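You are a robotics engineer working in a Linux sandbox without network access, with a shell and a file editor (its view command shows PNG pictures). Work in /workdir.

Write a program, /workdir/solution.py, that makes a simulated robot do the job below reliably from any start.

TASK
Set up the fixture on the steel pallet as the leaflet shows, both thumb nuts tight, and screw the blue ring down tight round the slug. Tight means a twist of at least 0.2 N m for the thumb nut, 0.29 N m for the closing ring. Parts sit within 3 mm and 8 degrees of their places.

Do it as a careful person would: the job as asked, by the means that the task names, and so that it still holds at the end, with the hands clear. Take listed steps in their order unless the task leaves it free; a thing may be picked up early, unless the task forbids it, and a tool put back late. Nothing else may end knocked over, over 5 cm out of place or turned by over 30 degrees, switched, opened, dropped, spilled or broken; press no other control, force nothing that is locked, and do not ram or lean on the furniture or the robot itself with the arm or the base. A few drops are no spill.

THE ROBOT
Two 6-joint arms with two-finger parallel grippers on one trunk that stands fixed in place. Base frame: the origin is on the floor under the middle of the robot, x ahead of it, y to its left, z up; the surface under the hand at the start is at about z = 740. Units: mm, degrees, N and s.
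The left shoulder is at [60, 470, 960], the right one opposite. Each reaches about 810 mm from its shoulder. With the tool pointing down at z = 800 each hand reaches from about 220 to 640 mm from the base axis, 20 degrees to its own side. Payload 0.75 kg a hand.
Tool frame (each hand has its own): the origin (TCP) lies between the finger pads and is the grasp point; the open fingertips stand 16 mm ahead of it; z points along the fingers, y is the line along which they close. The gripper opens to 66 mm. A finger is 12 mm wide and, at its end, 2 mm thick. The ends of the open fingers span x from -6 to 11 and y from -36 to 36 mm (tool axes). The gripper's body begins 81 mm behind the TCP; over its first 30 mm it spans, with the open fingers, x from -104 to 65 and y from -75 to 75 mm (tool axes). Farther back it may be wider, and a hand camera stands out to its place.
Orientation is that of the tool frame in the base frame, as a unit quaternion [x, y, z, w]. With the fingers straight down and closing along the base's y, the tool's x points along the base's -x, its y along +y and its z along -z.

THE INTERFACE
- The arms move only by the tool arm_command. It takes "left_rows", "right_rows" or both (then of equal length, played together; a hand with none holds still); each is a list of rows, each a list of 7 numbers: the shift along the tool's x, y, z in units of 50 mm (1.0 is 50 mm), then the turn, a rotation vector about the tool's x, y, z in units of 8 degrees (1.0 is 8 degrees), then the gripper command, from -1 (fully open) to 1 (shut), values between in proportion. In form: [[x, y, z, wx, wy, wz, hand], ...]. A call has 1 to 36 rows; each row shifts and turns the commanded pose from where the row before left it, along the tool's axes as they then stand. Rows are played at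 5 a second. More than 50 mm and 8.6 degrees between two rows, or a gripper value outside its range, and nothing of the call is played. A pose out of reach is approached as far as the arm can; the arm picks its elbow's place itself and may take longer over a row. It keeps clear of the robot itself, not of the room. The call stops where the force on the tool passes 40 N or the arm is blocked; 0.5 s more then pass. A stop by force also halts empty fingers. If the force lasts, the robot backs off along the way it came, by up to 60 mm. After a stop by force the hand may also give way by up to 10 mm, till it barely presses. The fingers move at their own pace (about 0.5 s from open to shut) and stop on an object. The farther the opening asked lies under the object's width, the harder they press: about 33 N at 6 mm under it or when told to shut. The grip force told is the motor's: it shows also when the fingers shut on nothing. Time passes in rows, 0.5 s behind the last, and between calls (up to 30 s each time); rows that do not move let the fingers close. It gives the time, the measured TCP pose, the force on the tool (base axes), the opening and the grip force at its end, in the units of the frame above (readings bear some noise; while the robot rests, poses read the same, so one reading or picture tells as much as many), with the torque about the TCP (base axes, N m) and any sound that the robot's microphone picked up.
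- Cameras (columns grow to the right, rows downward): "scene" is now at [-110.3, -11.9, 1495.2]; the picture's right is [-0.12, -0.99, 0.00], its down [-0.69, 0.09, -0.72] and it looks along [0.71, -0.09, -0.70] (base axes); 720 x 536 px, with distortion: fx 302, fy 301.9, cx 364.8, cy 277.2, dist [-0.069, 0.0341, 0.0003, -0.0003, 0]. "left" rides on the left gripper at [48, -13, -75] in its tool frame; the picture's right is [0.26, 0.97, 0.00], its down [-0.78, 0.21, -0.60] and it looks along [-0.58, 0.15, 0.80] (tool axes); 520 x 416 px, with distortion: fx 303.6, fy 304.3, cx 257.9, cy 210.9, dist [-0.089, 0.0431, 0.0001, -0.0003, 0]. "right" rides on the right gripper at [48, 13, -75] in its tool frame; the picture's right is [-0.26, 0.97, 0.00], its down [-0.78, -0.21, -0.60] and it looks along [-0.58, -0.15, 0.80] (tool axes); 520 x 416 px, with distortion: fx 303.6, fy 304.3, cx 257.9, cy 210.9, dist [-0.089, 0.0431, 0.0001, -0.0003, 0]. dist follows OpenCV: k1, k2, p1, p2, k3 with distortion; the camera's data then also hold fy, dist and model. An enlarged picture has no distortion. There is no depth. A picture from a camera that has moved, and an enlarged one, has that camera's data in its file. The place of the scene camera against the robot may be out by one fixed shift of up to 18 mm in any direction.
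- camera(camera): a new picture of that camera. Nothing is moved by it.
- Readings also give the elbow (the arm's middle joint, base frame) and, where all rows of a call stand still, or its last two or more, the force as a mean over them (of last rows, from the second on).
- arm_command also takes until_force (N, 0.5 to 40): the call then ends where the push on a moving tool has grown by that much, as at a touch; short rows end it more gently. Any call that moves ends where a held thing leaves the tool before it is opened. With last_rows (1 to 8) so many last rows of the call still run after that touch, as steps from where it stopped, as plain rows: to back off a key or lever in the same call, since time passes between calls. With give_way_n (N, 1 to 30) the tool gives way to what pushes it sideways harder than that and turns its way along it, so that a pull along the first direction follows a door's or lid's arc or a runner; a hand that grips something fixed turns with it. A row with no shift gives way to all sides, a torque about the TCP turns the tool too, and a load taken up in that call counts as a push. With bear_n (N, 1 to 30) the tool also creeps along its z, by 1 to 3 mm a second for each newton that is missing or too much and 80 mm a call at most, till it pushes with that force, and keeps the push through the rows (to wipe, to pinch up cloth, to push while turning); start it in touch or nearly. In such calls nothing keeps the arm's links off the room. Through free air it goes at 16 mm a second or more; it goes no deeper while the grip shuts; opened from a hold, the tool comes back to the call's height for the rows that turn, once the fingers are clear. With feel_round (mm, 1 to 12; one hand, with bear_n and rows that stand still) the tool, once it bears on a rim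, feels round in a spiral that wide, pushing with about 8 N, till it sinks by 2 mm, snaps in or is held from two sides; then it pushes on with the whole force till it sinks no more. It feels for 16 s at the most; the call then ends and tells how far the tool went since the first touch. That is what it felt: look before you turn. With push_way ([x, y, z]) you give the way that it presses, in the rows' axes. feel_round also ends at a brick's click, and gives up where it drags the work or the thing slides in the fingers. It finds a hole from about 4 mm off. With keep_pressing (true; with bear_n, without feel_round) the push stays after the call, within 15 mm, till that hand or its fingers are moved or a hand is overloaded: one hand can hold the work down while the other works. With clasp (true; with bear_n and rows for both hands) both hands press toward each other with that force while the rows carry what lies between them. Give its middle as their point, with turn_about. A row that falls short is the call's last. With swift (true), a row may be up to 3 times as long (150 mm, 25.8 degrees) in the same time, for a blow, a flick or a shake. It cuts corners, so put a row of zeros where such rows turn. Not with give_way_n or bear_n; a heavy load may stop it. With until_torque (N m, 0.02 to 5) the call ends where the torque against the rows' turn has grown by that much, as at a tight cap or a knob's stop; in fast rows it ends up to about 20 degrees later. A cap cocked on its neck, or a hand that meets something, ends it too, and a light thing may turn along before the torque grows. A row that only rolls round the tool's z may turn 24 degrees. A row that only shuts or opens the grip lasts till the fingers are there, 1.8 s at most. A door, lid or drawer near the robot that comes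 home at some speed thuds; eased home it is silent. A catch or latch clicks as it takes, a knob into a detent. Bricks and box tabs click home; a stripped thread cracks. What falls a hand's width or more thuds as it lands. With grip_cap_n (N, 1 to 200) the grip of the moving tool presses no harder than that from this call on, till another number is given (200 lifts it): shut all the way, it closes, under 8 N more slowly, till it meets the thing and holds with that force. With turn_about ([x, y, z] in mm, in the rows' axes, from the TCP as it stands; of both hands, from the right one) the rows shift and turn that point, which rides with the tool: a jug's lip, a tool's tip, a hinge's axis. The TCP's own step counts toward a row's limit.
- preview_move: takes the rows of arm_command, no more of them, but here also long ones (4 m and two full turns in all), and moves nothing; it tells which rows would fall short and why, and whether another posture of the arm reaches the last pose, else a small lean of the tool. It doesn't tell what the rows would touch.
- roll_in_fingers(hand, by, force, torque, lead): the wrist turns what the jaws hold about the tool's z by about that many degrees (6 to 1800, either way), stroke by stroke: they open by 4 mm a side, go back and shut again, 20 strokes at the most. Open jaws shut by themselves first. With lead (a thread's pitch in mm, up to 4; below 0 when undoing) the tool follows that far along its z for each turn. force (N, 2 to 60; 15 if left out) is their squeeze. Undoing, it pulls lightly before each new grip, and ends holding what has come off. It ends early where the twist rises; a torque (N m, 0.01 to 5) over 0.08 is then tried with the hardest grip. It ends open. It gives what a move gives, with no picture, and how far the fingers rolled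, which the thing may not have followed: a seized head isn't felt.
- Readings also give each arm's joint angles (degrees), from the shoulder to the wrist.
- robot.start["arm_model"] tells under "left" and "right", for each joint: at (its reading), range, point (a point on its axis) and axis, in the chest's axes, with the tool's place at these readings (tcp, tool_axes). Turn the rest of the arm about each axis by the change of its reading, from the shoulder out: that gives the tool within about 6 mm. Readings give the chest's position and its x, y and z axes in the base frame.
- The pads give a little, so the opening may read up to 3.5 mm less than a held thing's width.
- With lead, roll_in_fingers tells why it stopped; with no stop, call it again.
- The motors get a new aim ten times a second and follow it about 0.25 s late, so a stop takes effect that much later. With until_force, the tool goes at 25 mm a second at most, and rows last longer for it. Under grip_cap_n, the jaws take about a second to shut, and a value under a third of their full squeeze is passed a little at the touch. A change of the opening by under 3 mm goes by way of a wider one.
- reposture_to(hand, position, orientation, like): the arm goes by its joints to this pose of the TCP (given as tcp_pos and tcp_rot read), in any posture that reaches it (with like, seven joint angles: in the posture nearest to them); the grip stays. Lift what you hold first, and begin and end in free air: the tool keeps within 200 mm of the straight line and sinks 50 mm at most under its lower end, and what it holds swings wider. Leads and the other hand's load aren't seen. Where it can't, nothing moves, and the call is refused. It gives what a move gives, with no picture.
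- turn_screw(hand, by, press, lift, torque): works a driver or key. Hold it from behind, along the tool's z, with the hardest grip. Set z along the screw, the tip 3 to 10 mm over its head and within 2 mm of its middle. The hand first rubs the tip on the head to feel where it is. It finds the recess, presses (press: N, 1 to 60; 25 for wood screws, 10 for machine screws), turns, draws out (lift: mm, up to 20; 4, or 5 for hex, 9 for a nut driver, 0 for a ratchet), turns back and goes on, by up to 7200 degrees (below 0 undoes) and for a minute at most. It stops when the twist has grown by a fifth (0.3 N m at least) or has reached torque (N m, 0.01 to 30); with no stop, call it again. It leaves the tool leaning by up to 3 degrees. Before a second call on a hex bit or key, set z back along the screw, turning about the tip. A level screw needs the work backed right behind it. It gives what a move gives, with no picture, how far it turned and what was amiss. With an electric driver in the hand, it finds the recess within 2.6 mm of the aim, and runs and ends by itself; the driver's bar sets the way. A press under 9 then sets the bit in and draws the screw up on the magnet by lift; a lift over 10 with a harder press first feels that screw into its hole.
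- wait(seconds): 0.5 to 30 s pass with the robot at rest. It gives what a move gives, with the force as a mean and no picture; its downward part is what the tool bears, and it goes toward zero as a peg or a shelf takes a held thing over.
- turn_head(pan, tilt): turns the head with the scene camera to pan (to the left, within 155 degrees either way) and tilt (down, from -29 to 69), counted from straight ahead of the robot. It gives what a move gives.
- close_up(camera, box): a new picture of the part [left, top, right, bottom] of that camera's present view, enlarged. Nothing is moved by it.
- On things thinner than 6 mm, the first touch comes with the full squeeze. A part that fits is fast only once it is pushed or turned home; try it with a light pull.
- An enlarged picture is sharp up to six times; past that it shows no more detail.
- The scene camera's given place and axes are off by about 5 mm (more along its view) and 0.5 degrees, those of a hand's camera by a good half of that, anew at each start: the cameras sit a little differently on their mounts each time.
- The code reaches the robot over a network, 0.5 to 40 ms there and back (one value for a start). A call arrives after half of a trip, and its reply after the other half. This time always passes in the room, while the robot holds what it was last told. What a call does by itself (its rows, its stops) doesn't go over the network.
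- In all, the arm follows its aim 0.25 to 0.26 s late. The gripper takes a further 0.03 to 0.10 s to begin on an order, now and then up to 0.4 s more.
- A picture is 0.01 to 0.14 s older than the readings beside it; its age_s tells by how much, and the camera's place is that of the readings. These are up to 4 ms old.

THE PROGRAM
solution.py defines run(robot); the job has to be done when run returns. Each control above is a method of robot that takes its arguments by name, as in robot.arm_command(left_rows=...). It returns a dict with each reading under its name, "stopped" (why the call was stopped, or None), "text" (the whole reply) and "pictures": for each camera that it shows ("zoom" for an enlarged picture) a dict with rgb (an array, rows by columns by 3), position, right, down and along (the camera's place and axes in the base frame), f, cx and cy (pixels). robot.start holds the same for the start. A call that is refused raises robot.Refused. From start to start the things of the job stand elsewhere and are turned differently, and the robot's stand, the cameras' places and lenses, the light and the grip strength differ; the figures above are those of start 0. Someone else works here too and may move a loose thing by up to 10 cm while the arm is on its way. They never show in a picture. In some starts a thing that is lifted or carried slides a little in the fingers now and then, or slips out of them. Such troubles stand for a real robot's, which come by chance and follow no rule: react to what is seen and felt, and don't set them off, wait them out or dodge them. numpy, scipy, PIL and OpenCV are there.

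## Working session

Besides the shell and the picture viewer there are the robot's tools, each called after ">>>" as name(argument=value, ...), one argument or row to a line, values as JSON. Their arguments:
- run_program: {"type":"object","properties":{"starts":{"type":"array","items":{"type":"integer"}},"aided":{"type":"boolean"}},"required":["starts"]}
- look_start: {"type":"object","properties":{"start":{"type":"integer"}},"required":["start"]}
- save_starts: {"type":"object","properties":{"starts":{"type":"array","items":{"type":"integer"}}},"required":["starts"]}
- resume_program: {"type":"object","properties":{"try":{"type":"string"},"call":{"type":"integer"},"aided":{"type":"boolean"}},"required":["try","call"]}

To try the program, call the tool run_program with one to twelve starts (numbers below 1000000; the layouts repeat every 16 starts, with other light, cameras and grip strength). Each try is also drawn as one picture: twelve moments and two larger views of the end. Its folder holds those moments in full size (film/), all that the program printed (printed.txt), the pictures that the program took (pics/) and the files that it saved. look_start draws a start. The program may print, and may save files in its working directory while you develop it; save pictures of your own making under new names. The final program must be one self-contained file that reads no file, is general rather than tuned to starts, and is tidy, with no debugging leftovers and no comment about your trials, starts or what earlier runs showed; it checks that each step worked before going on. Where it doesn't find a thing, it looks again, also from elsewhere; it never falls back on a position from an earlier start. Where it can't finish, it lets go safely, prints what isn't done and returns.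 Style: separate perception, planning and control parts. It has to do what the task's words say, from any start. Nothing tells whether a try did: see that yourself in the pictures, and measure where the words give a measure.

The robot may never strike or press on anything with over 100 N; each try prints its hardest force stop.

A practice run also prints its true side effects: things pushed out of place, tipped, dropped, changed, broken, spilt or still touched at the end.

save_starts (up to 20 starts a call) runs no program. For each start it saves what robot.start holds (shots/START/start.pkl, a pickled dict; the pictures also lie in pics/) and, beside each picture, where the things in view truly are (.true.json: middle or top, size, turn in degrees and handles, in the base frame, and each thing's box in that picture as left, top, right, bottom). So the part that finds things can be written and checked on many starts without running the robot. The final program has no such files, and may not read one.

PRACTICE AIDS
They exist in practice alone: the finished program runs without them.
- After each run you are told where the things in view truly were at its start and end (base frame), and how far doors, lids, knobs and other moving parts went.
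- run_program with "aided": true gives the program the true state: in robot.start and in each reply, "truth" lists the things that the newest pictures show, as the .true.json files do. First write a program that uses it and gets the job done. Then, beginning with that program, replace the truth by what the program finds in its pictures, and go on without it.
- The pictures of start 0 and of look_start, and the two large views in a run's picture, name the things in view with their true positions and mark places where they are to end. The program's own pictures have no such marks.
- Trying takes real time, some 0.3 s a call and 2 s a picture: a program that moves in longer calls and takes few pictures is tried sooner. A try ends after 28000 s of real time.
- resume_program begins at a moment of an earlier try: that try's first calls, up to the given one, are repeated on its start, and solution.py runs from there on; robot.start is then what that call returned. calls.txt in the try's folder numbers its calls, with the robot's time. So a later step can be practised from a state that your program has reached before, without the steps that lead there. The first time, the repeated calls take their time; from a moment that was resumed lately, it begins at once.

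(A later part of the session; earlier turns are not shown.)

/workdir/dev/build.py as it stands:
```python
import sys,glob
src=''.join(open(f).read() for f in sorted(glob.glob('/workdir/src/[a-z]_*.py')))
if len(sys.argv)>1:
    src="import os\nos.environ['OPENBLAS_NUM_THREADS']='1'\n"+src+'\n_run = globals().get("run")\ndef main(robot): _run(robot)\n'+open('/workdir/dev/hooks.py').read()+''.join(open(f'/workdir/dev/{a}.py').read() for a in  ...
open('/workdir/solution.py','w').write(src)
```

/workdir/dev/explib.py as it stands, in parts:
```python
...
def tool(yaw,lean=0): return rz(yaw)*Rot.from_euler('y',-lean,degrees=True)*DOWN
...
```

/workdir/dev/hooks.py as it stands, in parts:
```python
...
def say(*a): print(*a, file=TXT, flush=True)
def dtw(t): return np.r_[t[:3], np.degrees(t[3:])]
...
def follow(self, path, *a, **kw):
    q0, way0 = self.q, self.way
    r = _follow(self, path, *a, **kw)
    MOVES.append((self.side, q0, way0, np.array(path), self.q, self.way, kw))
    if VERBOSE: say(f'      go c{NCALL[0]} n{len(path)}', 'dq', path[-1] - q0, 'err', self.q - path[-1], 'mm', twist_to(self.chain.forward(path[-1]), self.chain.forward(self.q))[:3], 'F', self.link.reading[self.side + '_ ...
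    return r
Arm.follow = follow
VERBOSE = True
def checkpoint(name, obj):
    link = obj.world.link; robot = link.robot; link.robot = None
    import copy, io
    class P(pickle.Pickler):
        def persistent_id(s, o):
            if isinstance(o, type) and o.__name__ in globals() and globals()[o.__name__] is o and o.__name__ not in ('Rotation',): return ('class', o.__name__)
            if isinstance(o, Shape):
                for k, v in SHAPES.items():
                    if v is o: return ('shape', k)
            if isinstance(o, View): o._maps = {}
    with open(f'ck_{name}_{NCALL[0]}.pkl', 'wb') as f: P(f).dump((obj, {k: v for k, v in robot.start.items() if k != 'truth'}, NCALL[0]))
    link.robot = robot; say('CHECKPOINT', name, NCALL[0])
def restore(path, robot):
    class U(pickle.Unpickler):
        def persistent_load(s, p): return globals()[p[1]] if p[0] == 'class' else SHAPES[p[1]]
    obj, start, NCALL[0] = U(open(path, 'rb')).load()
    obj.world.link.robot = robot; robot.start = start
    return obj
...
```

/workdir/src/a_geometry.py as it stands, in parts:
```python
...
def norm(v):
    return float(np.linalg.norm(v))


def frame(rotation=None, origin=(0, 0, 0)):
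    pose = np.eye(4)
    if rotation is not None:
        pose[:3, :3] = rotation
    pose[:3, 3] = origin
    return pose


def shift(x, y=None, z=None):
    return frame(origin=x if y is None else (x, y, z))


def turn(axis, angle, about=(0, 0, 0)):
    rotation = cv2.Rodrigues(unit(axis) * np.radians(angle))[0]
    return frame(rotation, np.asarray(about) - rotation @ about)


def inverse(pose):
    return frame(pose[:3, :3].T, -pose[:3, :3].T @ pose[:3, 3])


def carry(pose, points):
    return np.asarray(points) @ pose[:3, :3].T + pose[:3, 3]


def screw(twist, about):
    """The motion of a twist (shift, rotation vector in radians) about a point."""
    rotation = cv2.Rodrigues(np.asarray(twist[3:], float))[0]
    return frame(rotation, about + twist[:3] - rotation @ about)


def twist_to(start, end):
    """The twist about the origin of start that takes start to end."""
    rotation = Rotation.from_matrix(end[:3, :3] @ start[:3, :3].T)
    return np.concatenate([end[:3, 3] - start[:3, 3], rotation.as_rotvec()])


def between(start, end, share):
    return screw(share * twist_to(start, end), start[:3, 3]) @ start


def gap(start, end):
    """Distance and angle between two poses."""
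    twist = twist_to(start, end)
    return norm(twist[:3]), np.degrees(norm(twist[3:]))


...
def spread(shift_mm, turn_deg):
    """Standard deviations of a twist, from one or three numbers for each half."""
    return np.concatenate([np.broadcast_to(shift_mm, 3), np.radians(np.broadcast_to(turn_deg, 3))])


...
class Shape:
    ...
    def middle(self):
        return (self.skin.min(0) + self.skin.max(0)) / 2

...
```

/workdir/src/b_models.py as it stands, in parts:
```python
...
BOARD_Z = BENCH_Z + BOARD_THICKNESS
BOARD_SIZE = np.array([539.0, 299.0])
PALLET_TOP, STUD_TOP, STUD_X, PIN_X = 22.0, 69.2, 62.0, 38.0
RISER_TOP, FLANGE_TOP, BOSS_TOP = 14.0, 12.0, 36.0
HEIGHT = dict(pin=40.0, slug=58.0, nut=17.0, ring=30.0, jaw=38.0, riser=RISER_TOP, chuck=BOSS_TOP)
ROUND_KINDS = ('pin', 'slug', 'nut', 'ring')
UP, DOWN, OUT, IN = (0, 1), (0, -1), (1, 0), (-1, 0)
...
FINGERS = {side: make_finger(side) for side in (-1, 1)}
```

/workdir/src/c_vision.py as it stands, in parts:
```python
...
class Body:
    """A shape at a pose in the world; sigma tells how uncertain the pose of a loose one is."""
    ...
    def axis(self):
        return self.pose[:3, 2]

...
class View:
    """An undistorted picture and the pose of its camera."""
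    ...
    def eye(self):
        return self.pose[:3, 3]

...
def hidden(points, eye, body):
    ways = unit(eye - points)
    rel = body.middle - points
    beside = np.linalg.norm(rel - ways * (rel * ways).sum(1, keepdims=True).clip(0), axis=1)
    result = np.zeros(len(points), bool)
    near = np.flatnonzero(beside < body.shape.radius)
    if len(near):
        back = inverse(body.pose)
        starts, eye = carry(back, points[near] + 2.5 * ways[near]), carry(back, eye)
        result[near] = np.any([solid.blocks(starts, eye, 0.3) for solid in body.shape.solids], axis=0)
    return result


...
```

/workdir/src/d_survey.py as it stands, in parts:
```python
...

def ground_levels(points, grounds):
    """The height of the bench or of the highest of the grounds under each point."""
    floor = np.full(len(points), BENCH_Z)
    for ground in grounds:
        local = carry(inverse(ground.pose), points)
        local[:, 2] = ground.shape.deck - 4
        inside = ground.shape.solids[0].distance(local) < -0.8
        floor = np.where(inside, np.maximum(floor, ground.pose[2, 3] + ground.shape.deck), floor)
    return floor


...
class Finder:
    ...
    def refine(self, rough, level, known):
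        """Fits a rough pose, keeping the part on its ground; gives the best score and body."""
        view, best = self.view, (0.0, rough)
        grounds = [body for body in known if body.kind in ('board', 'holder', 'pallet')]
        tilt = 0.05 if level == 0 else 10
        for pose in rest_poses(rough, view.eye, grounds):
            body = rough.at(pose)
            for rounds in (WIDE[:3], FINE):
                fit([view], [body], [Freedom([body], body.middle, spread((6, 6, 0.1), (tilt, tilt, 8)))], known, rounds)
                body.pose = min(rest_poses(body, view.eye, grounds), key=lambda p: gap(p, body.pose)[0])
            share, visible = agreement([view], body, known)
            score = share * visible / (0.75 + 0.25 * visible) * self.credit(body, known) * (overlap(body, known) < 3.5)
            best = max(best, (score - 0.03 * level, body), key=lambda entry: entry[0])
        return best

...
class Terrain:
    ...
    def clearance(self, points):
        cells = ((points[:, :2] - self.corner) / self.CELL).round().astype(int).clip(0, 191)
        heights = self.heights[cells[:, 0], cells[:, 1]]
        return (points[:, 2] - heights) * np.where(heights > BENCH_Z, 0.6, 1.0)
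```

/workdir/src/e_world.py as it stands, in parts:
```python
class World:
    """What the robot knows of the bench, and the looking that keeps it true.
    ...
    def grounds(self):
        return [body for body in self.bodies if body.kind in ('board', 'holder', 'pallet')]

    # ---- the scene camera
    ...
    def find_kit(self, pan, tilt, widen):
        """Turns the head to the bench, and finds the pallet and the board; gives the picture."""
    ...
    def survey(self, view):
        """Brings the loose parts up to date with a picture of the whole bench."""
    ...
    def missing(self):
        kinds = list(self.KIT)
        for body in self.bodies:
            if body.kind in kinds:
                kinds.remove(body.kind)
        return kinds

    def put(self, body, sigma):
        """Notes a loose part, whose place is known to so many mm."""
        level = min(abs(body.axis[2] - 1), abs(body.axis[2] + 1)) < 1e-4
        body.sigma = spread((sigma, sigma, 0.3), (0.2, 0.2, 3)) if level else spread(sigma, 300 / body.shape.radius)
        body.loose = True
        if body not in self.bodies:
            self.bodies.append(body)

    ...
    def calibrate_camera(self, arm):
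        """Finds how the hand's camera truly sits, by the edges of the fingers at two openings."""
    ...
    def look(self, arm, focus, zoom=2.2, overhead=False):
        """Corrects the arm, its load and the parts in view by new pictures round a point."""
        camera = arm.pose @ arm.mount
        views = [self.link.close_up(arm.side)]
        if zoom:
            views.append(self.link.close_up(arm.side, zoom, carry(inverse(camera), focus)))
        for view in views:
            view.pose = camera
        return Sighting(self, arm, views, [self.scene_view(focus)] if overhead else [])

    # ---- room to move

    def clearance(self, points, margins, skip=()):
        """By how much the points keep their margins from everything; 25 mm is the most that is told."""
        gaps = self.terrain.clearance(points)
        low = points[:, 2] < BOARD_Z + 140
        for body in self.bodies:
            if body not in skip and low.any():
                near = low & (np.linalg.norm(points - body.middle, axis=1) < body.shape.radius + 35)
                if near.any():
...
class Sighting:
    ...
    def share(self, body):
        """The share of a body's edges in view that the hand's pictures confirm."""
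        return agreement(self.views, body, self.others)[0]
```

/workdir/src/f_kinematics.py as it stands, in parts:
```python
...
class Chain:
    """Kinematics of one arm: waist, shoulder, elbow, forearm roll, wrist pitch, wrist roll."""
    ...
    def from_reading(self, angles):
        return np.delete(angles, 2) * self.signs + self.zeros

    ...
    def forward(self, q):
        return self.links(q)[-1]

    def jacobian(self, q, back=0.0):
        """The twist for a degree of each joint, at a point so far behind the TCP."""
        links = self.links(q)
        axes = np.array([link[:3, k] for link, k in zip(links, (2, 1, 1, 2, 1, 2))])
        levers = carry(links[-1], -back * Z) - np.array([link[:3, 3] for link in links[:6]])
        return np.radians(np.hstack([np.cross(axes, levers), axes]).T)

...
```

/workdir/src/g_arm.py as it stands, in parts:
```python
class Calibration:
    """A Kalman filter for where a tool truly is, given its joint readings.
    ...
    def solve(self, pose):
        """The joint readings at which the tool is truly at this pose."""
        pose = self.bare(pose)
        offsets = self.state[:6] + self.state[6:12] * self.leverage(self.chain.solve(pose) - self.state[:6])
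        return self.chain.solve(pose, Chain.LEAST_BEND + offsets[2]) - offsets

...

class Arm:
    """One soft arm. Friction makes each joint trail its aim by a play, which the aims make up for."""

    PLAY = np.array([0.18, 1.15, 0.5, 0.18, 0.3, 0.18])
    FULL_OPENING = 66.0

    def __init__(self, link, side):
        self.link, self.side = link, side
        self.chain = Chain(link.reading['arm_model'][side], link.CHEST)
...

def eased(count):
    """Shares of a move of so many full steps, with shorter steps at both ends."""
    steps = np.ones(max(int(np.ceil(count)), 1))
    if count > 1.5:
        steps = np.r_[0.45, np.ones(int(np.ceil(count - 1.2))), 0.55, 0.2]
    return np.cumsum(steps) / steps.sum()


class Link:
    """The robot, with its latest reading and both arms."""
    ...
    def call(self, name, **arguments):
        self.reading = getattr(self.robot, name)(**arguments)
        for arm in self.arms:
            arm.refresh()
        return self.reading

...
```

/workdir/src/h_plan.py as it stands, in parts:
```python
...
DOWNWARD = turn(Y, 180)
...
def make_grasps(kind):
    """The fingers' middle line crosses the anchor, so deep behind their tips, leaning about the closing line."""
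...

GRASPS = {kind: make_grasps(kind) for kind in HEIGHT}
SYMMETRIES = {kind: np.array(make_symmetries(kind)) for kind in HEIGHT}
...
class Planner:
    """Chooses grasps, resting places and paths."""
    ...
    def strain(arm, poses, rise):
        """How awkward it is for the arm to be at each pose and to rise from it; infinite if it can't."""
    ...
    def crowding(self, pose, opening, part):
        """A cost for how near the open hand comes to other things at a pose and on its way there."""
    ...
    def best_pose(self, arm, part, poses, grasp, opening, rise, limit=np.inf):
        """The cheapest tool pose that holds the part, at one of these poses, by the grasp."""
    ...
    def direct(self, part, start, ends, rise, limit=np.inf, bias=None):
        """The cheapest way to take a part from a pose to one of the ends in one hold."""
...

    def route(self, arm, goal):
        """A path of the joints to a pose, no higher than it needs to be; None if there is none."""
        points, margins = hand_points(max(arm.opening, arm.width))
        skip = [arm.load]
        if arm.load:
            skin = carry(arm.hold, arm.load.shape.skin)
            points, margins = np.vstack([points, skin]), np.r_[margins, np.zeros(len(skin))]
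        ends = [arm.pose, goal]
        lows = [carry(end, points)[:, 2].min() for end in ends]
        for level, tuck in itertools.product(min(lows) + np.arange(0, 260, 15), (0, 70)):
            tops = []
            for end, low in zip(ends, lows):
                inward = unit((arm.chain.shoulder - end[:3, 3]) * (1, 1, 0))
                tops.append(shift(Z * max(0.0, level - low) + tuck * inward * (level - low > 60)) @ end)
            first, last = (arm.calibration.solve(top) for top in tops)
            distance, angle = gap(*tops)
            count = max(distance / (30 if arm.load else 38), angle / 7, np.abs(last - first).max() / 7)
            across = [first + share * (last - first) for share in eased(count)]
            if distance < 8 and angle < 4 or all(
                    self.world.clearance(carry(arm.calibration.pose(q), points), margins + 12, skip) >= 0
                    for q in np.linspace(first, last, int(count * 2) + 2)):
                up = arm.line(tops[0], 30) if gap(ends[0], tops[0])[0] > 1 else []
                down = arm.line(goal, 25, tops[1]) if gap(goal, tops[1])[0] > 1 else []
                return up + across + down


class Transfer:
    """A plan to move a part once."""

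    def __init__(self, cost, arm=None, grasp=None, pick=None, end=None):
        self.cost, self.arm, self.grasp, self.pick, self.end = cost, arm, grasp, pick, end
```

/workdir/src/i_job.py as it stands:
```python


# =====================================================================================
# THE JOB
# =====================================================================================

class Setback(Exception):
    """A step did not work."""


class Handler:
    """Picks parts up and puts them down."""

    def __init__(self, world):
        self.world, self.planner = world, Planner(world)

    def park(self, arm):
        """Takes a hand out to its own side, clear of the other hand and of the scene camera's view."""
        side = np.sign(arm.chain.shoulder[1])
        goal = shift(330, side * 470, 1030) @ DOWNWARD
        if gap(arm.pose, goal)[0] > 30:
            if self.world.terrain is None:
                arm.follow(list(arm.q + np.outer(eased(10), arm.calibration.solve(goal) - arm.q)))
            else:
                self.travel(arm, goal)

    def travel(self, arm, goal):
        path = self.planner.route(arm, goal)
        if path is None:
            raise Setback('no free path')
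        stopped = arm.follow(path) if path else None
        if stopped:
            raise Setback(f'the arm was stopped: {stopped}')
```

```bash
cd /workdir
python3 - <<'E'
import re
p='src/g_arm.py'; s=open(p).read()
a=s.index('class Arm:'); b=s.index('def eased')
s=s[:a]+'''class Friction:
    """A Kalman filter for each joint: how far its aim is off, and by what play it trails the aim."""

    SCATTER = np.array([0.09, 0.15, 0.22, 0.12, 0.16, 0.14])
    SOFTNESS = np.array([0.3, 1.0, 0.6, 0.5, 0.6, 0.4])

    def __init__(self):
        self.play = np.array([0.10, 1.10, 0.30, 0.14, 0.18, 0.14])
        self.covariance = np.zeros((6, 2, 2))
        self.covariance[:, 1, 1] = (0.25 * self.play) ** 2
        self.loosen(0.6)

    def loosen(self, degrees):
        self.covariance[:, 0, 0] += (degrees * self.SOFTNESS) ** 2

    def learn(self, way, misses):
        """Takes in by how much the joints that moved missed their goals; gives the errors of their aims."""
        rows = np.stack([np.abs(way), -way], 1)
        linked = np.einsum('jab,jb->ja', self.covariance, rows)
        gain = linked / ((rows * linked).sum(1) + self.SCATTER ** 2)[:, None]
        self.play = (self.play + gain[:, 1] * misses).clip(0.03, 1.8)
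        self.covariance -= gain[:, :, None] * linked[:, None, :]
        self.covariance[:, 1, 1] += (0.03 * self.play * way) ** 2
        return gain[:, 0] * misses


class Arm:
    """One soft arm. Its aims lead the joints by their play in a move, and rest on them afterwards."""

    FULL_OPENING = 66.0

    def __init__(self, link, side):
        self.link, self.side = link, side
        self.chain = Chain(link.reading['arm_model'][side], link.CHEST)
        self.calibration, self.friction = Calibration(self.chain), Friction()
        self.q = self.read_joints(link.reading)
        self.aim = self.q.copy()
        self.opening = self.FULL_OPENING
        self.load = self.hold = None
        self.mount = inverse(self.chain.forward(self.q)) @ View(link.reading['pictures'][side]).pose

    # ---- state

    def read_joints(self, reading):
        """Joint angles from the coarse joint readings and the finer reading of the tool's pose."""
        q = self.chain.from_reading(reading[f'{self.side}_joint angles'])
        pose = frame(Rotation.from_quat(reading[f'{self.side}_tcp_rot']).as_matrix(), reading[f'{self.side}_tcp_pos'])
        weights = 1 / spread(0.12, 0.06)
        rows = np.vstack([self.chain.jacobian(q) * weights[:, None], np.eye(6) / 0.04])
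        return q + np.linalg.lstsq(rows, np.r_[twist_to(self.chain.forward(q), pose) * weights, np.zeros(6)])[0]

    def refresh(self):
        q = self.read_joints(self.link.reading)
        self.calibration.loosen(0.0006 * np.abs(q - self.q) + 0.003 * np.minimum(np.abs(q - self.q), 1.0))
        self.q = q
        self.carry_load()

    def carry_load(self):
        if self.load:
            self.load.pose = self.pose @ self.hold

    @property
    def pose(self):
        return self.calibration.pose(self.q)

    @property
    def width(self):
        return self.link.reading[f'{self.side}_gripper_width']

    def bodies(self, pose):
        """The fingers and the palm at a pose of the tool."""
        fingers = [Body('finger', pose @ shift(side * self.width / 2 * Y), FINGERS[side]) for side in (-1, 1)]
        return fingers + [Body('palm', pose)]

    # ---- motion

    def rows(self, aims):
        """Rows of arm_command that take the aim through these joint angles."""
        poses = [self.chain.forward(aim) for aim in [self.aim] + aims]
        rows = []
        for start, end in zip(poses, poses[1:]):
            distance, angle = gap(start, end)
            count = int(max(distance / 48, angle / 7.8)) + 1
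            stops = [between(start, end, k / count) for k in range(count + 1)]
            for a, b in zip(stops, stops[1:]):
                twist = (twist_to(np.eye(4), inverse(a) @ b) / spread(50.0, 8.0)).round(7)
                rows.append([*map(float, twist), 1 - 2 * self.opening / self.FULL_OPENING])
        return rows

    def command(self, aims, **options):
        """Plays aims; gives why the arm stopped early, if it did."""
        rows, stopped = self.rows(aims), None
        while rows and not stopped:
            stopped = self.link.call('arm_command', **{f'{self.side}_rows': rows[:36]}, **options)['stopped']
            rows = rows[36:]
        self.aim = aims[-1]
        if stopped:
            self.forget_aim()
        return stopped

    def forget_aim(self):
        self.aim = self.q.copy()
        self.friction.loosen(1.0)

    def lead(self, path):
        """The aims that take the joints through a path, and the way that each joint moves last."""
        way, turned, aims = np.zeros(6), self.q, []
        for q in path:
            moves = np.where(way * (q - turned) > 0, True, np.abs(q - turned) > np.where(way, 0.1, 0.03))
            way, turned = np.where(moves, np.sign(q - turned), way), np.where(moves, q, turned)
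            aims.append(turned + way * self.friction.play)
        return aims, way, turned

    def follow(self, path, **options):
        """Takes the joints through a path in free air, a row for each point."""
        start = self.q
        aims, way, end = self.lead(path)
        stopped = self.command(aims + [aims[-1]] * (1 + (len(aims) > 1)) + [end], **options)
        if not stopped:
            self.friction.loosen(0.03 + 0.012 * np.abs(end - start).max())
            self.aim = self.aim + self.friction.learn(way, self.q - end) + 0.5 * (way == 0) * (self.q - end)
        return stopped

    def push(self, path, **options):
        """Like follow, but the arm may be held back on its way, and then keeps pushing."""
        aims = self.lead(path)[0]
        return self.command(aims + aims[-1:], **options)

    def relax(self):
        self.command([self.q])

    def line(self, goal, step, start=None):
        """The joints' path for a straight move of the tool, gentle at both ends."""
        start = self.pose if start is None else start
        distance, angle = gap(start, goal)
        return [self.calibration.solve(between(start, goal, share)) for share in eased(max(distance / step, angle / 5))]

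    def move(self, goal, step=25.0, **options):
        return self.follow(self.line(goal, step), **options)

    def dip(self, depth):
        """The joint angles after sinking by the shoulder alone, which leaves the other joints at rest."""
        return self.q + np.eye(6)[1] * depth / -self.chain.jacobian(self.q)[2, 1]

    def trim(self, goal, point, tolerance, axes, tries):
        """Brings the tool to a pose by as few joints as will do; gives the miss as a share of the tolerance.

        The miss is judged at a point that rides with the tool, along the columns of axes.
        """
        for attempt in range(tries + 1):
            pose = self.pose
            judge = np.eye(6)
            judge[:3, 3:] = np.cross(carry(pose, point) - pose[:3, 3], np.eye(3))
            judge[:3] = np.linalg.solve(axes, judge[:3])
            judge /= tolerance[:, None]
            miss, rows = judge @ twist_to(pose, goal), judge @ self.chain.jacobian(self.q)
            worst = max(norm(miss[:2]), *np.abs(miss[2:]))
            if worst < 1 + 0.6 * attempt / tries or attempt == tries:
                return worst
            options = []
            for chosen in np.array(list(itertools.product((0, 1), repeat=6))[1:]):
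                used = rows * chosen
                change = np.linalg.solve(used.T @ used + 0.3 * np.eye(6), used.T @ miss)
                options.append((((miss - used @ change) ** 2).sum() + 0.6 * ((used * Friction.SCATTER) ** 2).sum(), change))
            self.follow([self.q + min(options, key=lambda option: option[0])[1]])

    def set_opening(self, opening, **options):
        self.opening = float(np.clip(opening, 0, self.FULL_OPENING))
        self.command([self.aim], **options)


'''+s[b:]
open(p,'w').write(s)
E
cat > dev/e6.py <<'E'

def main(robot):
    link = Link(robot); rng = np.random.default_rng(1); R = []
    for arm in link.arms[::-1]:
        side = np.sign(arm.chain.shoulder[1])
        for k in range(7):
            goal = shift(rng.uniform(380, 430), side * rng.uniform(60, 160), rng.uniform(880, 910)) @ turn(Z, rng.uniform(-60, 60)) @ DOWNWARD
            arm.move(shift(0, 0, 30) @ goal); arm.move(goal, 10); n = NCALL[0]
            e0 = twist_to(goal, arm.pose)
            arc = arm.chain.jacobian(arm.q)[:3, 1]; arc = arc / arc[2]
            w = arm.trim(goal, 30 * Z, spread((.45, .45, 1.3), (1, 1, .4)), np.c_[X, Y, arc], 8)
            def at(): 
                e = carry(arm.pose, 30 * Z) - carry(goal, 30 * Z); return np.r_[(e - arc * e[2])[:2], e[2]]
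            e1 = at(); n = NCALL[0] - n
            arm.push([arm.dip(2), arm.dip(4)])
            say(arm.side, 'move', e0[:3], 'trim', n, f'{w:.1f}', e1, 'dip', at(), 'play', arm.friction.play)
        arm.move(shift(350, side * 350, 1000) @ DOWNWARD)
E
python3 - <<'E'
p='/workdir/dev/hooks.py'; s=open(p).read()
s=s.replace("q0, way0 = self.q, self.way","q0 = self.q").replace("(self.side, q0, way0, np.array(path), self.q, self.way, kw)","(self.side, q0, np.array(path), self.q, kw)").replace("VERBOSE = True","VERBOSE = False")
open(p,'w').write(s)
E
python3 dev/build.py e6
```

```text
(no output)
```

>>> run_program(
  starts=[3],
  aided=true,
)

```text
start 3: the program ran to its end; ended at 141 s after 75 calls; force stops 0; side effects: none; picture: runs/011_start3/film.png
truly, at the start (base frame, mm): dowel pin middle [308.0, 190.0, 778.0], turned 180.0 degrees; dowel pin middle [443.0, -64.0, 778.0], turned 172.0 degrees; riser plate middle [409.0, 323.0, 765.0], turned -99.0 degrees; chuck body middle [555.0, 125.0, 776.0], turned -80.0 degrees; soft jaw middle [400.0, -85.0, 777.0], turned -90.0 degrees; soft jaw middle [400.0, -160.0, 777.0], turned -90.0 degrees; slim aluminium slug middle [295.0, 109.0, 787.0], turned -136.0 degrees; thumb nut middle [536.0, -202.0, 766.0], turned 107.0 degrees; thumb nut middle [452.0, -105.0, 766.0], turned 51.0 degrees; closing ring middle [294.0, 3.0, 773.0], turned -180.0 degrees; steel pallet middle [400.0, 50.0, 792.0], turned -90.0 degrees; fixture kit board middle [410.0, 50.0, 759.0], turned -90.0 degrees; knurled collet nut middle [490.0, 430.0, 752.0], turned 90.0 degrees; white banded end mill middle [509.0, 499.0, 781.0], turned -90.0 degrees; knurled collet nut middle [556.0, 430.0, 752.0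], turned 90.0 degrees
truly, at the end (base frame, mm): dowel pin middle [308.0, 190.0, 778.0], turned 180.0 degrees; dowel pin middle [443.0, -64.0, 778.0], turned 172.0 degrees; riser plate middle [409.0, 323.0, 765.0], turned -99.0 degrees; chuck body middle [555.0, 125.0, 776.0], turned -80.0 degrees; soft jaw middle [400.0, -85.0, 777.0], turned -90.0 degrees; soft jaw middle [400.0, -160.0, 777.0], turned -90.0 degrees; slim aluminium slug middle [295.0, 109.0, 787.0], turned -136.0 degrees; thumb nut middle [536.0, -202.0, 766.0], turned 107.0 degrees; thumb nut middle [452.0, -105.0, 766.0], turned 51.0 degrees; closing ring middle [294.0, 3.0, 773.0], turned -180.0 degrees; knurled collet nut middle [490.0, 430.0, 752.0], turned 90.0 degrees; white banded end mill middle [509.0, 499.0, 781.0], turned -90.0 degrees; knurled collet nut middle [556.0, 430.0, 752.0], turned 90.0 degrees; yellow banded spot drill middle [557.0, 499.0, 781.0], turned -90.0 degrees; yellow collet middle [509.0, 551.0, 760.0], turned -90.0 degrees; blue collet middle [557.0, 551.0, 760.0], turned -90.0 degrees
real 80 cpu 1
```

```bash
cd /workdir; cat runs/011_start3/log.txt
```

```text
right move [ 0.03 -0.41  0.25] trim 2 1.1 [-0.06 -0.49  0.33] dip [-0.26 -0.77 -3.25] play [0.1  1.08 0.3  0.14 0.18 0.14]
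right move [1.73 1.09 0.38] trim 1 0.9 [-0.16  0.26  0.48] dip [-0.35 -0.05 -3.05] play [0.1  1.08 0.35 0.14 0.18 0.12]
right move [ 0.35  0.4  -0.9 ] trim 1 1.0 [ 0.31  0.34 -0.75] dip [ 0.79  0.66 -1.6 ] play [0.1  1.07 0.36 0.13 0.19 0.13]
right move [-0.05 -0.71  1.43] trim 1 0.6 [-0.02 -0.25  0.02] dip [-0.02 -0.26 -5.37] play [0.1  1.16 0.35 0.14 0.18 0.14]
right move [1.34 0.89 1.98] trim 3 0.6 [0.1  0.22 0.8 ] dip [-0.3  -0.41 -3.77] play [0.1  1.17 0.36 0.14 0.2  0.14]
right move [ 0.4   1.7  -0.91] trim 1 0.8 [-0.02 -0.34 -0.75] dip [ 0.5  -0.03 -0.69] play [0.1  1.16 0.4  0.13 0.19 0.13]
right move [ 1.46  0.19 -0.32] trim 2 1.1 [0.11 0.49 0.05] dip [ 0.32  0.43 -5.47] play [0.1  1.09 0.4  0.13 0.19 0.13]
left move [ 0.33 -0.91 -0.35] trim 4 0.5 [ 0.21  0.1  -0.2 ] dip [-0.07 -0.07 -3.74] play [0.1  1.04 0.3  0.12 0.19 0.16]
left move [ 0.35 -0.99  0.49] trim 2 0.9 [ 0.35 -0.16  0.38] dip [ 1.12  0.81 -2.09] play [0.1  1.04 0.29 0.12 0.16 0.16]
left move [ 0.81 -0.82  0.47] trim 3 0.3 [ 0.1  -0.09 -0.2 ] dip [-0.63  0.55 -5.66] play [0.09 1.02 0.3  0.12 0.17 0.16]
left move [0.35 0.13 2.16] trim 2 0.8 [-0.37 -0.02 -0.82] dip [-0.74  0.44 -5.96] play [0.1  1.1  0.32 0.11 0.18 0.16]
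left move [0.71 0.06 0.58] trim 1 1.0 [ 0.08 -0.45  0.57] dip [ 0.26 -0.67 -4.46] play [0.1  1.1  0.33 0.1  0.18 0.15]
left move [-0.17  0.05  0.8 ] trim 0 0.6 [-0.16  0.06  0.8 ] dip [-0.03  0.11 -3.05] play [0.1  1.15 0.33 0.1  0.18 0.15]
left move [ 0.74 -0.63  0.48] trim 8 0.5 [-0.22  0.08  0.3 ] dip [-0.32  0.7  -4.98] play [0.1  1.12 0.35 0.1  0.2  0.17]
```

```bash
cd /workdir; python3 - <<'E'
def sub(p,a,b,n=1):
    s=open(p).read(); assert s.count(a)>=1,(p,a); open(p,'w').write(s.replace(a,b) if n==0 else s.replace(a,b,n))
sub('src/c_vision.py',"""    near = np.flatnonzero(beside < body.shape.radius)
    if len(near):""","""    near = np.flatnonzero(beside < body.shape.radius)
    if len(near) and not (body.kind == 'palm' and norm(eye - body.middle) < body.shape.radius):""")
sub('src/e_world.py',"""        return [body for body in self.bodies if body.kind in ('board', 'holder', 'pallet')]
""","""        return grounds_among(self.bodies)
""")
sub('src/d_survey.py',"""        grounds = [body for body in known if body.kind in ('board', 'holder', 'pallet')]
""","""        grounds = grounds_among(known)
""")
sub('src/d_survey.py',"""def ground_levels(""","""def grounds_among(bodies):
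    return [body for body in bodies if body.shape.deck is not None and not body.loose]


def ground_levels(""")
s=open('src/h_plan.py').read()
a=s.index('    def route(')
s=s[:a]+'''    def free_spots(self, part, count):
        """Upright poses of a part on the board with room round them, those nearest to the pallet first."""
        world, spots = self.world, []
        half = BOARD_SIZE / 2 - 20
        grid = [(x, y, 0) for x in np.arange(-half[0], half[0], 20) for y in np.arange(-half[1], half[1], 20)]
        points = sorted(carry(world.board.pose, grid), key=lambda p: norm(p - world.pallet.pose[:3, 3]) + 0.6 * p[0])
        yaws = (0,) if part.kind in ROUND_KINDS else (0, 90, 45, 135)
        for point, yaw, room in ((p, yaw, room) for room in (24, 12) for p in points for yaw in yaws):
            if len(spots) < count and all(norm(point - spot[:3, 3]) > 55 for spot in spots):
                pose = frame(world.board.pose[:3, :3], point) @ turn(Z, yaw)
                skin = part.at(pose).skin
                overhang = (np.abs(carry(inverse(world.board.pose), skin)[:, :2]) - BOARD_SIZE / 2).max()
                if overhang < -3 and world.clearance(skin + 12 * Z, room, [part, world.board]) >= 0 <= world.clearance(
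                        skin, min(room, 17), [part, world.board]):
                    spots.append(pose)
        return spots

    def transfer(self, part, seats):
        """The next move on the cheapest way of a part to one of the seats; it may end at a resting place."""
        ends, rise = [seat.pose for seat in seats], seats[0].hover
        best = self.direct(part, part.pose, ends, rise)
        if best.cost < self.RESTAGING + 0.5:
            return best
        spots = self.free_spots(part, 12)
        onward = [self.direct(part, spot, ends, rise, best.cost - self.RESTAGING).cost for spot in spots]
        for k in np.argsort(onward):
            extra = onward[k] + self.RESTAGING
            if extra < best.cost:
                yaws = range(0, 360, 45) if part.kind == 'jaw' else (0,)
                first = self.direct(part, part.pose, [spots[k] @ turn(Z, yaw) for yaw in yaws], 20, best.cost - extra)
                if first.arm:
                    best = first.staged(extra)
        if best.arm is None and part.axis[2] < 0.1:
            sides = [spot @ turn(Z, yaw) @ turn(X, -90) @ shift(-part.shape.middle) for spot in spots[:4] for yaw in range(0, 360, 30)]
            sides = [shift(Z * (BOARD_Z - part.at(pose).skin[:, 2].min())) @ pose for pose in sides]
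            best = self.direct(part, part.pose, sides, 20).staged(2 * self.RESTAGING)
        return best

'''+s[a:]
s=s.replace('''        self.cost, self.arm, self.grasp, self.pick, self.end = cost, arm, grasp, pick, end
''','''        self.cost, self.arm, self.grasp, self.pick, self.end = cost, arm, grasp, pick, end
        self.final = True

    def staged(self, onward_cost):
        self.cost, self.final = self.cost + onward_cost, False
        return self


class Seat:
    """Where a part belongs. So far above it the part meets its guide, and so far it is clear of all."""

    def __init__(self, name, kind, pose, entry, clear=None):
        self.name, self.kind, self.pose, self.entry = name, kind, pose, entry
        self.hover = (clear or entry) + 13
        self.part = None


def make_seats(pallet):
    """The seats in the leaflet's order, in groups whose order is free."""
    flange = PALLET_TOP + RISER_TOP + FLANGE_TOP
    boss = PALLET_TOP + RISER_TOP + BOSS_TOP
    floor = boss - BORE_DEPTH

    def group(name, kind, xs, z, guide, clear=None, yaws=(0, 0)):
        return [Seat(name, kind, pallet @ shift(x, 0, z) @ turn(Z, yaw), guide - z, clear and clear - z) for x, yaw in zip(xs, yaws)]

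    return [group('a dowel pin', 'pin', (-PIN_X, PIN_X), PALLET_TOP - PIN_DEPTH, PALLET_TOP),
            group('the riser', 'riser', (0,), PALLET_TOP, STUD_TOP),
            group('the chuck body', 'chuck', (0,), PALLET_TOP + RISER_TOP, STUD_TOP),
            group('a thumb nut', 'nut', (-STUD_X, STUD_X), flange, STUD_TOP),
            group('a soft jaw', 'jaw', (0, 0), floor, boss, yaws=(0, 180)),
            group('the slug', 'slug', (0,), floor, floor + HEIGHT['jaw']),
            group('the ring', 'ring', (0,), RING_Z, floor + HEIGHT['slug'] - 26, floor + HEIGHT['slug'])]
''')
open('src/h_plan.py','w').write(s)
sub('src/b_models.py',"RISER_TOP, FLANGE_TOP, BOSS_TOP = 14.0, 12.0, 36.0\n","RISER_TOP, FLANGE_TOP, BOSS_TOP = 14.0, 12.0, 36.0\nPIN_DEPTH, BORE_DEPTH, RING_Z = 16.0, 24.0, 60.0\n")
s=open('src/i_job.py').read()
s=s[:s.index('    def travel(')]+'''    def travel(self, arm, goal):
        path = self.planner.route(arm, goal)
        if path is None:
            raise Setback('there is no free path')
        self.check(arm, arm.follow(path) if path else None)

    def check(self, arm, stopped=None):
        """Makes sure that a move ran to its end and that the load is still in the fingers."""
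        if arm.load and arm.width < arm.grip_width - 4:
            self.world.bodies.remove(arm.load)
            kind, arm.load = arm.load.kind, None
            raise Setback(f'the {kind} slipped out of the fingers')
        if stopped:
            raise Setback(f'the arm was stopped: {stopped}')

    # ---- picking

    def pick(self, part, plan):
        arm, grasp = plan.arm, plan.grasp
        hold = inverse(plan.pick) @ part.pose
        for other in self.world.link.arms:
            if other is not arm:
                self.park(other)
        arm.opening = grasp.opening
        self.travel(arm, plan.pick @ shift(-Planner.APPROACH * Z))
        self.world.confirm(arm, part)
        goal = part.pose @ inverse(hold)
        above = goal @ shift(-0.6 * Planner.APPROACH * Z)
        self.check(arm, arm.follow(arm.line(above, 12) + arm.line(goal @ shift(-3 * Z), 8, above)))
        self.world.confirm(arm, part)
        goal = part.pose @ inverse(hold)
        arm.trim(goal, 10 * Z, spread((0.9, 0.9, 1.3), 1.5), np.eye(3), 4)
        arm.set_opening(0)
        if abs(arm.width + 1.5 - grasp.width) > 3:
            arm.set_opening(grasp.opening)
            raise Setback(f'the fingers did not close on the {part.kind} as they should')
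        self.take(arm, part, hold)

    @staticmethod
    def take(arm, part, planned):
        """Notes a part as held: closing has centred it between the pads and laid it along them."""
        offset = twist_to(planned, inverse(arm.pose) @ part.pose)
        offset[1] = offset[3] = offset[5] = 0
        arm.load, arm.hold, arm.grip_width = part, screw(offset, planned[:3, 3]) @ planned, arm.width
        part.sigma = spread((1.2, 0.4, 1.2), (1.0, 3.0, 1.5))
        arm.carry_load()
        arm.friction.loosen(0.5)
        arm.calibration.loosen(0.02)

    def release(self, arm):
        """Lets go of the load where it is and draws the fingers back."""
        part = arm.load
        arm.relax()
        arm.load = None
        self.world.put(part, 1.5)
        arm.set_opening(arm.grip_width + 9)
        arm.friction.loosen(0.5)
        self.check(arm, arm.move(arm.pose @ shift(-32 * Z), 10))
        return part

    # ---- placing

    def sight(self, arm, point):
        """Measures the held part against the things below it."""
        sighting = self.world.look(arm, point, overhead=True)
        self.check(arm)
        return sighting

    def line_up(self, arm, pose, tolerance, tries):
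        """Brings the held part to a pose, or onto the arc on which the shoulder would lower it through that."""
        arc = arm.chain.jacobian(arm.q)[:3, 1]
        foot = inverse(arm.hold)[:3, :3].T @ (0 * Z) + arm.hold[:3, 3]
        return arm.trim(pose @ inverse(arm.hold), foot, tolerance, np.c_[X, Y, arc / arc[2]], tries)

    def set_down(self, arm, end):
        """Rests the held part on the board."""
        part = arm.load
        self.travel(arm, shift(18 * Z) @ end @ inverse(arm.hold))
        self.sight(arm, part.middle)
        end = shift(Z * (BOARD_Z - part.at(end).skin[:, 2].min())) @ end
        arm.move(shift(6 * Z) @ end @ inverse(arm.hold), 8)
        self.line_up(arm, shift(5 * Z) @ end, spread(2.5, 1.5), 2)
        arm.push(arm.line(shift(-3 * Z) @ end @ inverse(arm.hold), 3))
        self.check(arm)
        self.release(arm)
        part.pose = shift((part.pose - end)[:3, 3] * (1, 1, 0)) @ end
        self.world.put(part, 2.0)

    def height(self, part, seat):
        return (part.middle - carry(seat.pose, part.shape.middle))[2]

    def enter(self, arm, seat, end):
        """Starts the held part into its guide."""
        part, gap_mm = arm.load, 3.0
        self.travel(arm, shift(seat.hover * Z) @ end @ inverse(arm.hold))
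        self.sight(arm, part.pose[:3, 3] - 5 * Z)
        for attempt in range(5):
            arc = arm.chain.jacobian(arm.q)[:3, 1]
            above = shift(seat.entry * Z + gap_mm * arc / arc[2]) @ end
            self.check(arm, arm.move(shift(1.5 * Z) @ above @ inverse(arm.hold), 7))
            self.sight(arm, part.pose[:3, 3])
            yaw = 0.4 if part.kind in ('riser', 'chuck') else 1.5
            miss = self.line_up(arm, above, spread((0.45, 0.45, 1.3), (1.0, 1.0, yaw)), 8)
            start = self.height(part, seat)
            dip = arm.dip(start - seat.entry + 1.5)
            depth = min(seat.entry, 9.0)
            goal = shift((seat.entry - depth - 2) * Z) @ end @ inverse(arm.hold)
            stopped = arm.push([(arm.q + dip) / 2, dip, dip] + arm.line(goal, 2.5, arm.calibration.pose(dip)))
            say('   enter', part.kind, f'miss {miss:.1f} from {start - seat.entry:.1f} to {self.height(part, seat) - seat.entry:.1f}', twist_to(end, part.pose)[:2], self.world.link.reading[arm.side + '_contact_force'])
            self.check(arm, stopped)
            if self.height(part, seat) < seat.entry - 3.5:
                return
            arm.relax()
            arm.move(shift((seat.entry + 9) * Z) @ end @ inverse(arm.hold), 7)
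        raise Setback(f'{seat.name} does not go in')

    def sink(self, arm, seat, end):
        """Lowers a started part to its seat."""
        part = arm.load
        for beyond in (3, 9, 15):
            stopped = arm.push(arm.line(shift(-beyond * Z) @ end @ inverse(arm.hold), 5))
            say('   sink', part.kind, f'{self.height(part, seat):.1f}', twist_to(end, part.pose)[:2], self.world.link.reading[arm.side + '_contact_force'])
            self.check(arm, stopped)
            if self.height(part, seat) < 1.5:
                return


class Job:
    """The steps of the leaflet, each checked before the next begins."""

    def __init__(self, robot):
        self.link = Link(robot)
        self.world = World(self.link)
        self.handler = Handler(self.world)
        self.groups = []

    def begin(self):
        for arm in self.link.arms:
            self.world.calibrate_camera(arm)
            self.handler.park(arm)
        self.world.survey(self.world.find_kit(3, 52, 1.0))
        self.groups = make_seats(self.world.pallet.pose)

    def advance(self, seats):
        """Brings one part to one of the empty seats, or a step nearer to it."""
        handler, kind = self.handler, seats[0].kind
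        parts = [body for body in self.world.bodies if body.loose and body.kind == kind]
        plan, part = min(((handler.planner.transfer(part, seats), part) for part in parts), key=lambda entry: entry[0].cost)
        if plan.arm is None:
            raise Setback(f'no hand can take the {kind}')
        say('PLAN', kind, plan.arm.side, f'cost {plan.cost:.2f} lean {plan.grasp.lean} final {plan.final}', part.middle, plan.end[:3, 3])
        handler.pick(part, plan)
        arm = plan.arm
        if not plan.final:
            return handler.set_down(arm, plan.end)
        seat = next(seat for seat in seats if seat.pose is plan.place)
        handler.enter(arm, seat, plan.end)
        if kind not in ('nut', 'ring'):
            handler.sink(arm, seat, plan.end)
        handler.release(arm)
        part.sigma = spread((0.5, 0.5, 4), 2)
        self.world.look(arm, part.middle, overhead=True)
        say('   seated', dtw(twist_to(plan.end, part.pose)))
        seat.part, part.loose, part.sigma = part, False, spread(0.2, 0.3)
'''
s=s.replace("inverse(arm.hold)[:3, :3].T @ (0 * Z) + arm.hold[:3, 3]","arm.hold[:3, 3]")
open('src/i_job.py','w').write(s)
sub('src/g_arm.py',"self.load = self.hold = None","self.load = self.hold = self.grip_width = None")
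sub('src/e_world.py',"""    # ---- room to move
""",'''    def confirm(self, arm, part):
        """Looks at a loose part with a hand's camera, and makes sure that it is there."""
        sighting = self.look(arm, part.middle)
        if sighting.share(part) < 0.3:
            raise Setback(f'the {part.kind} is not where it was')

    # ---- room to move
''')
E
sed -n 60,100p src/h_plan.py
```

```text
    RESTAGING = 2.2

    def __init__(self, world):
        self.world = world

    @staticmethod
    def strain(arm, poses, rise):
        """How awkward it is for the arm to be at each pose and to rise from it; infinite if it can't."""
        poses = arm.calibration.bare(poses)
        slack = np.minimum(arm.chain.slack(poses), arm.chain.slack(shift(Z * rise) @ poses))
        _, _, bend, twist, pitch, roll = arm.chain.solve(poses).T
        lean = np.degrees(np.arccos(np.clip(-poses[..., 2, 2], -1, 1)))
        able = (slack > 2) & (lean < 53) & (bend < 150) & (pitch > 22) & (pitch < 118) & (abs(twist) < 80) & (abs(roll) < 163)
        cost = 1.5 * (1 - slack / 30).clip(0) ** 2 + (roll / 200) ** 2 + (twist / 70) ** 2 + (lean / 60) ** 2
        return np.where(able, cost, np.inf)

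    def crowding(self, pose, opening, part):
        """A cost for how near the open hand comes to other things at a pose and on its way there."""
        points, margins = hand_points(opening)
        room = np.inf
        for back in (0, 15, self.APPROACH):
            room = min(room, self.world.clearance(carry(pose @ shift(-back * Z), points), margins, [part]))
            if room < 0:
                return np.inf
        return 1.2 * max(0.0, 1 - room / 5) ** 2

    def best_pose(self, arm, part, poses, grasp, opening, rise, limit=np.inf):
        """The cheapest tool pose that holds the part, at one of these poses, by the grasp."""
        symmetries = SYMMETRIES[part.kind]
        tools = np.concatenate([pose @ symmetries @ grasp.pose for pose in poses])
        strains, best = self.strain(arm, tools, rise), (np.inf, None, None)
        for k in np.argsort(strains):
            if strains[k] >= min(limit, best[0]):
                break
            cost = strains[k] + self.crowding(tools[k], opening, part)
            if cost < min(limit, best[0]):
                best = (cost, poses[k // len(symmetries)], tools[k])
        return best

    def direct(self, part, start, ends, rise, limit=np.inf, bias=None):
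        """The cheapest way to take a part from a pose to one of the ends in one hold."""
```

```bash
cd /workdir; cat > dev/sub.py <<'E'
def sub(p,a,b,n=1):
    p='/workdir/'+p; s=open(p).read(); assert s.count(a)>=1,(p,a); open(p,'w').write(s.replace(a,b) if n==0 else s.replace(a,b,n))
def cut(p,a,b,new):
    "replace from start of a up to start of b (None: end)"
    p='/workdir/'+p; s=open(p).read(); i=s.index(a); j=len(s) if b is None else s.index(b,i+1); open(p,'w').write(s[:i]+new+s[j:])
E
cd dev; python3 - <<'E'
from sub import *
cut('src/h_plan.py','    def best_pose(','    def free_spots(','''    def best_pose(self, arm, part, poses, grasp, opening, rise, limit):
        """The cost and the index of the pose of the part at which the grasp comes easiest."""
        tools = poses @ grasp.pose
        strains, best = self.strain(arm, tools, rise), (limit, None)
        for k in np.argsort(strains):
            if strains[k] >= best[0]:
                break
            cost = strains[k] + self.crowding(tools[k], opening, part)
            if cost < best[0]:
                best = (cost, k)
        return best

    def direct(self, part, start, ends, rise, limit=np.inf):
        """The cheapest way to take a part from a pose to one of the ends in one hold."""
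        symmetries = SYMMETRIES[part.kind]
        spins = symmetries[symmetries[:, 2, 2] > 0]
        starts, finishes = start @ symmetries, np.concatenate([end @ spins for end in ends])
        best = Transfer(limit)
        for grasp, arm in itertools.product(GRASPS[part.kind], self.world.link.arms):
            budget = best.cost - grasp.cost
            if budget > 0 and self.strain(arm, finishes @ grasp.pose, rise).min() < budget:
                picking, i = self.best_pose(arm, part, starts, grasp, grasp.opening, 15, budget)
                if i is not None:
                    placing, j = self.best_pose(arm, part, finishes, grasp, grasp.width + 7, rise, budget - picking)
                    if j is not None:
                        best = Transfer(grasp.cost + picking + placing, arm, grasp, starts[i], finishes[j], j // len(spins))
        return best if best.arm else Transfer(np.inf)

''')
sub('src/h_plan.py',"GRASPS = {kind: make_grasps(kind) for kind in HEIGHT}","GRASPS = {kind: sorted(make_grasps(kind), key=lambda grasp: grasp.cost) for kind in HEIGHT}")
cut('src/h_plan.py','class Transfer:','class Seat:','''class Transfer:
    """A plan to move a part once: to the seat with this number, or to a resting place if that is None."""

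    def __init__(self, cost, arm=None, grasp=None, start=None, end=None, seat=None):
        self.cost, self.arm, self.grasp, self.start, self.end, self.seat = cost, arm, grasp, start, end, seat

    def staged(self, onward_cost):
        self.cost, self.seat = self.cost + onward_cost, None
        return self


''')
sub('src/i_job.py',"        hold = inverse(plan.pick) @ part.pose\n","        part.pose, hold = plan.start, inverse(grasp.pose)\n")
sub('src/i_job.py',"plan.pick @ shift(-Planner.APPROACH * Z))","part.pose @ grasp.pose @ shift(-Planner.APPROACH * Z))")
sub('src/i_job.py',"final {plan.final}","seat {plan.seat}")
sub('src/i_job.py',"if not plan.final:","if plan.seat is None:")
sub('src/i_job.py',"next(seat for seat in seats if seat.pose is plan.place)","seats[plan.seat]")
sub('dev/hooks.py',"link = obj.world.link;","link = obj.link;")
sub('dev/hooks.py',"obj.world.link.robot = robot;","obj.link.robot = robot;")
E
cd ..; cat > dev/e7.py <<'E'

def main(robot):
    job = Job(robot); job.begin(); w = job.world
    say('missing', w.missing(), [(b.kind, b.middle.round()) for b in w.bodies])
    checkpoint('s', job)
    for seats in job.groups[:3]:
        while (free := [s for s in seats if not s.part]):
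            job.advance(free); checkpoint(seats[0].kind, job)
E
python3 dev/build.py e7
```

```text
(no output)
```

>>> run_program(
  starts=[3],
  aided=true,
)

```text
start 3: the program ran to its end; ended at 181 s after 138 calls; force stops 0; side effects: none; picture: runs/012_start3/film.png
truly, at the start (base frame, mm): dowel pin middle [308.0, 190.0, 778.0], turned 180.0 degrees; dowel pin middle [443.0, -64.0, 778.0], turned 172.0 degrees; riser plate middle [409.0, 323.0, 765.0], turned -99.0 degrees; chuck body middle [555.0, 125.0, 776.0], turned -80.0 degrees; soft jaw middle [400.0, -85.0, 777.0], turned -90.0 degrees; soft jaw middle [400.0, -160.0, 777.0], turned -90.0 degrees; slim aluminium slug middle [295.0, 109.0, 787.0], turned -136.0 degrees; thumb nut middle [536.0, -202.0, 766.0], turned 107.0 degrees; thumb nut middle [452.0, -105.0, 766.0], turned 51.0 degrees; closing ring middle [294.0, 3.0, 773.0], turned -180.0 degrees; steel pallet middle [400.0, 50.0, 792.0], turned -90.0 degrees; fixture kit board middle [410.0, 50.0, 759.0], turned -90.0 degrees; knurled collet nut middle [490.0, 430.0, 752.0], turned 90.0 degrees; white banded end mill middle [509.0, 499.0, 781.0], turned -90.0 degrees; knurled collet nut middle [556.0, 430.0, 752.0], turned 90.0 degrees
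truly, at the end (base frame, mm): dowel pin middle [400.0, 12.0, 784.0], turned 135.0 degrees; dowel pin middle [400.0, 88.0, 784.0], turned -175.0 degrees; riser plate middle [401.0, 49.0, 787.0], turned 90.0 degrees; chuck body middle [400.0, 49.0, 812.0], turned -90.0 degrees; soft jaw middle [400.0, -85.0, 777.0], turned -90.0 degrees; soft jaw middle [400.0, -160.0, 777.0], turned -90.0 degrees; slim aluminium slug middle [295.0, 109.0, 787.0], turned -135.0 degrees; thumb nut middle [536.0, -202.0, 766.0], turned 107.0 degrees; thumb nut middle [452.0, -105.0, 766.0], turned 51.0 degrees; closing ring middle [294.0, 3.0, 773.0], turned -180.0 degrees; steel pallet middle [400.0, 50.0, 792.0], turned -90.0 degrees; fixture kit board middle [410.0, 50.0, 759.0], turned -90.0 degrees; fixture leaflet middle [737.0, 132.0, 873.0], turned -90.0 degrees; knurled collet nut middle [490.0, 430.0, 752.0], turned 90.0 degrees; knurled collet nut middle [556.0, 430.0, 752.0], turned 90.0 degrees
real 254 cpu 42
```

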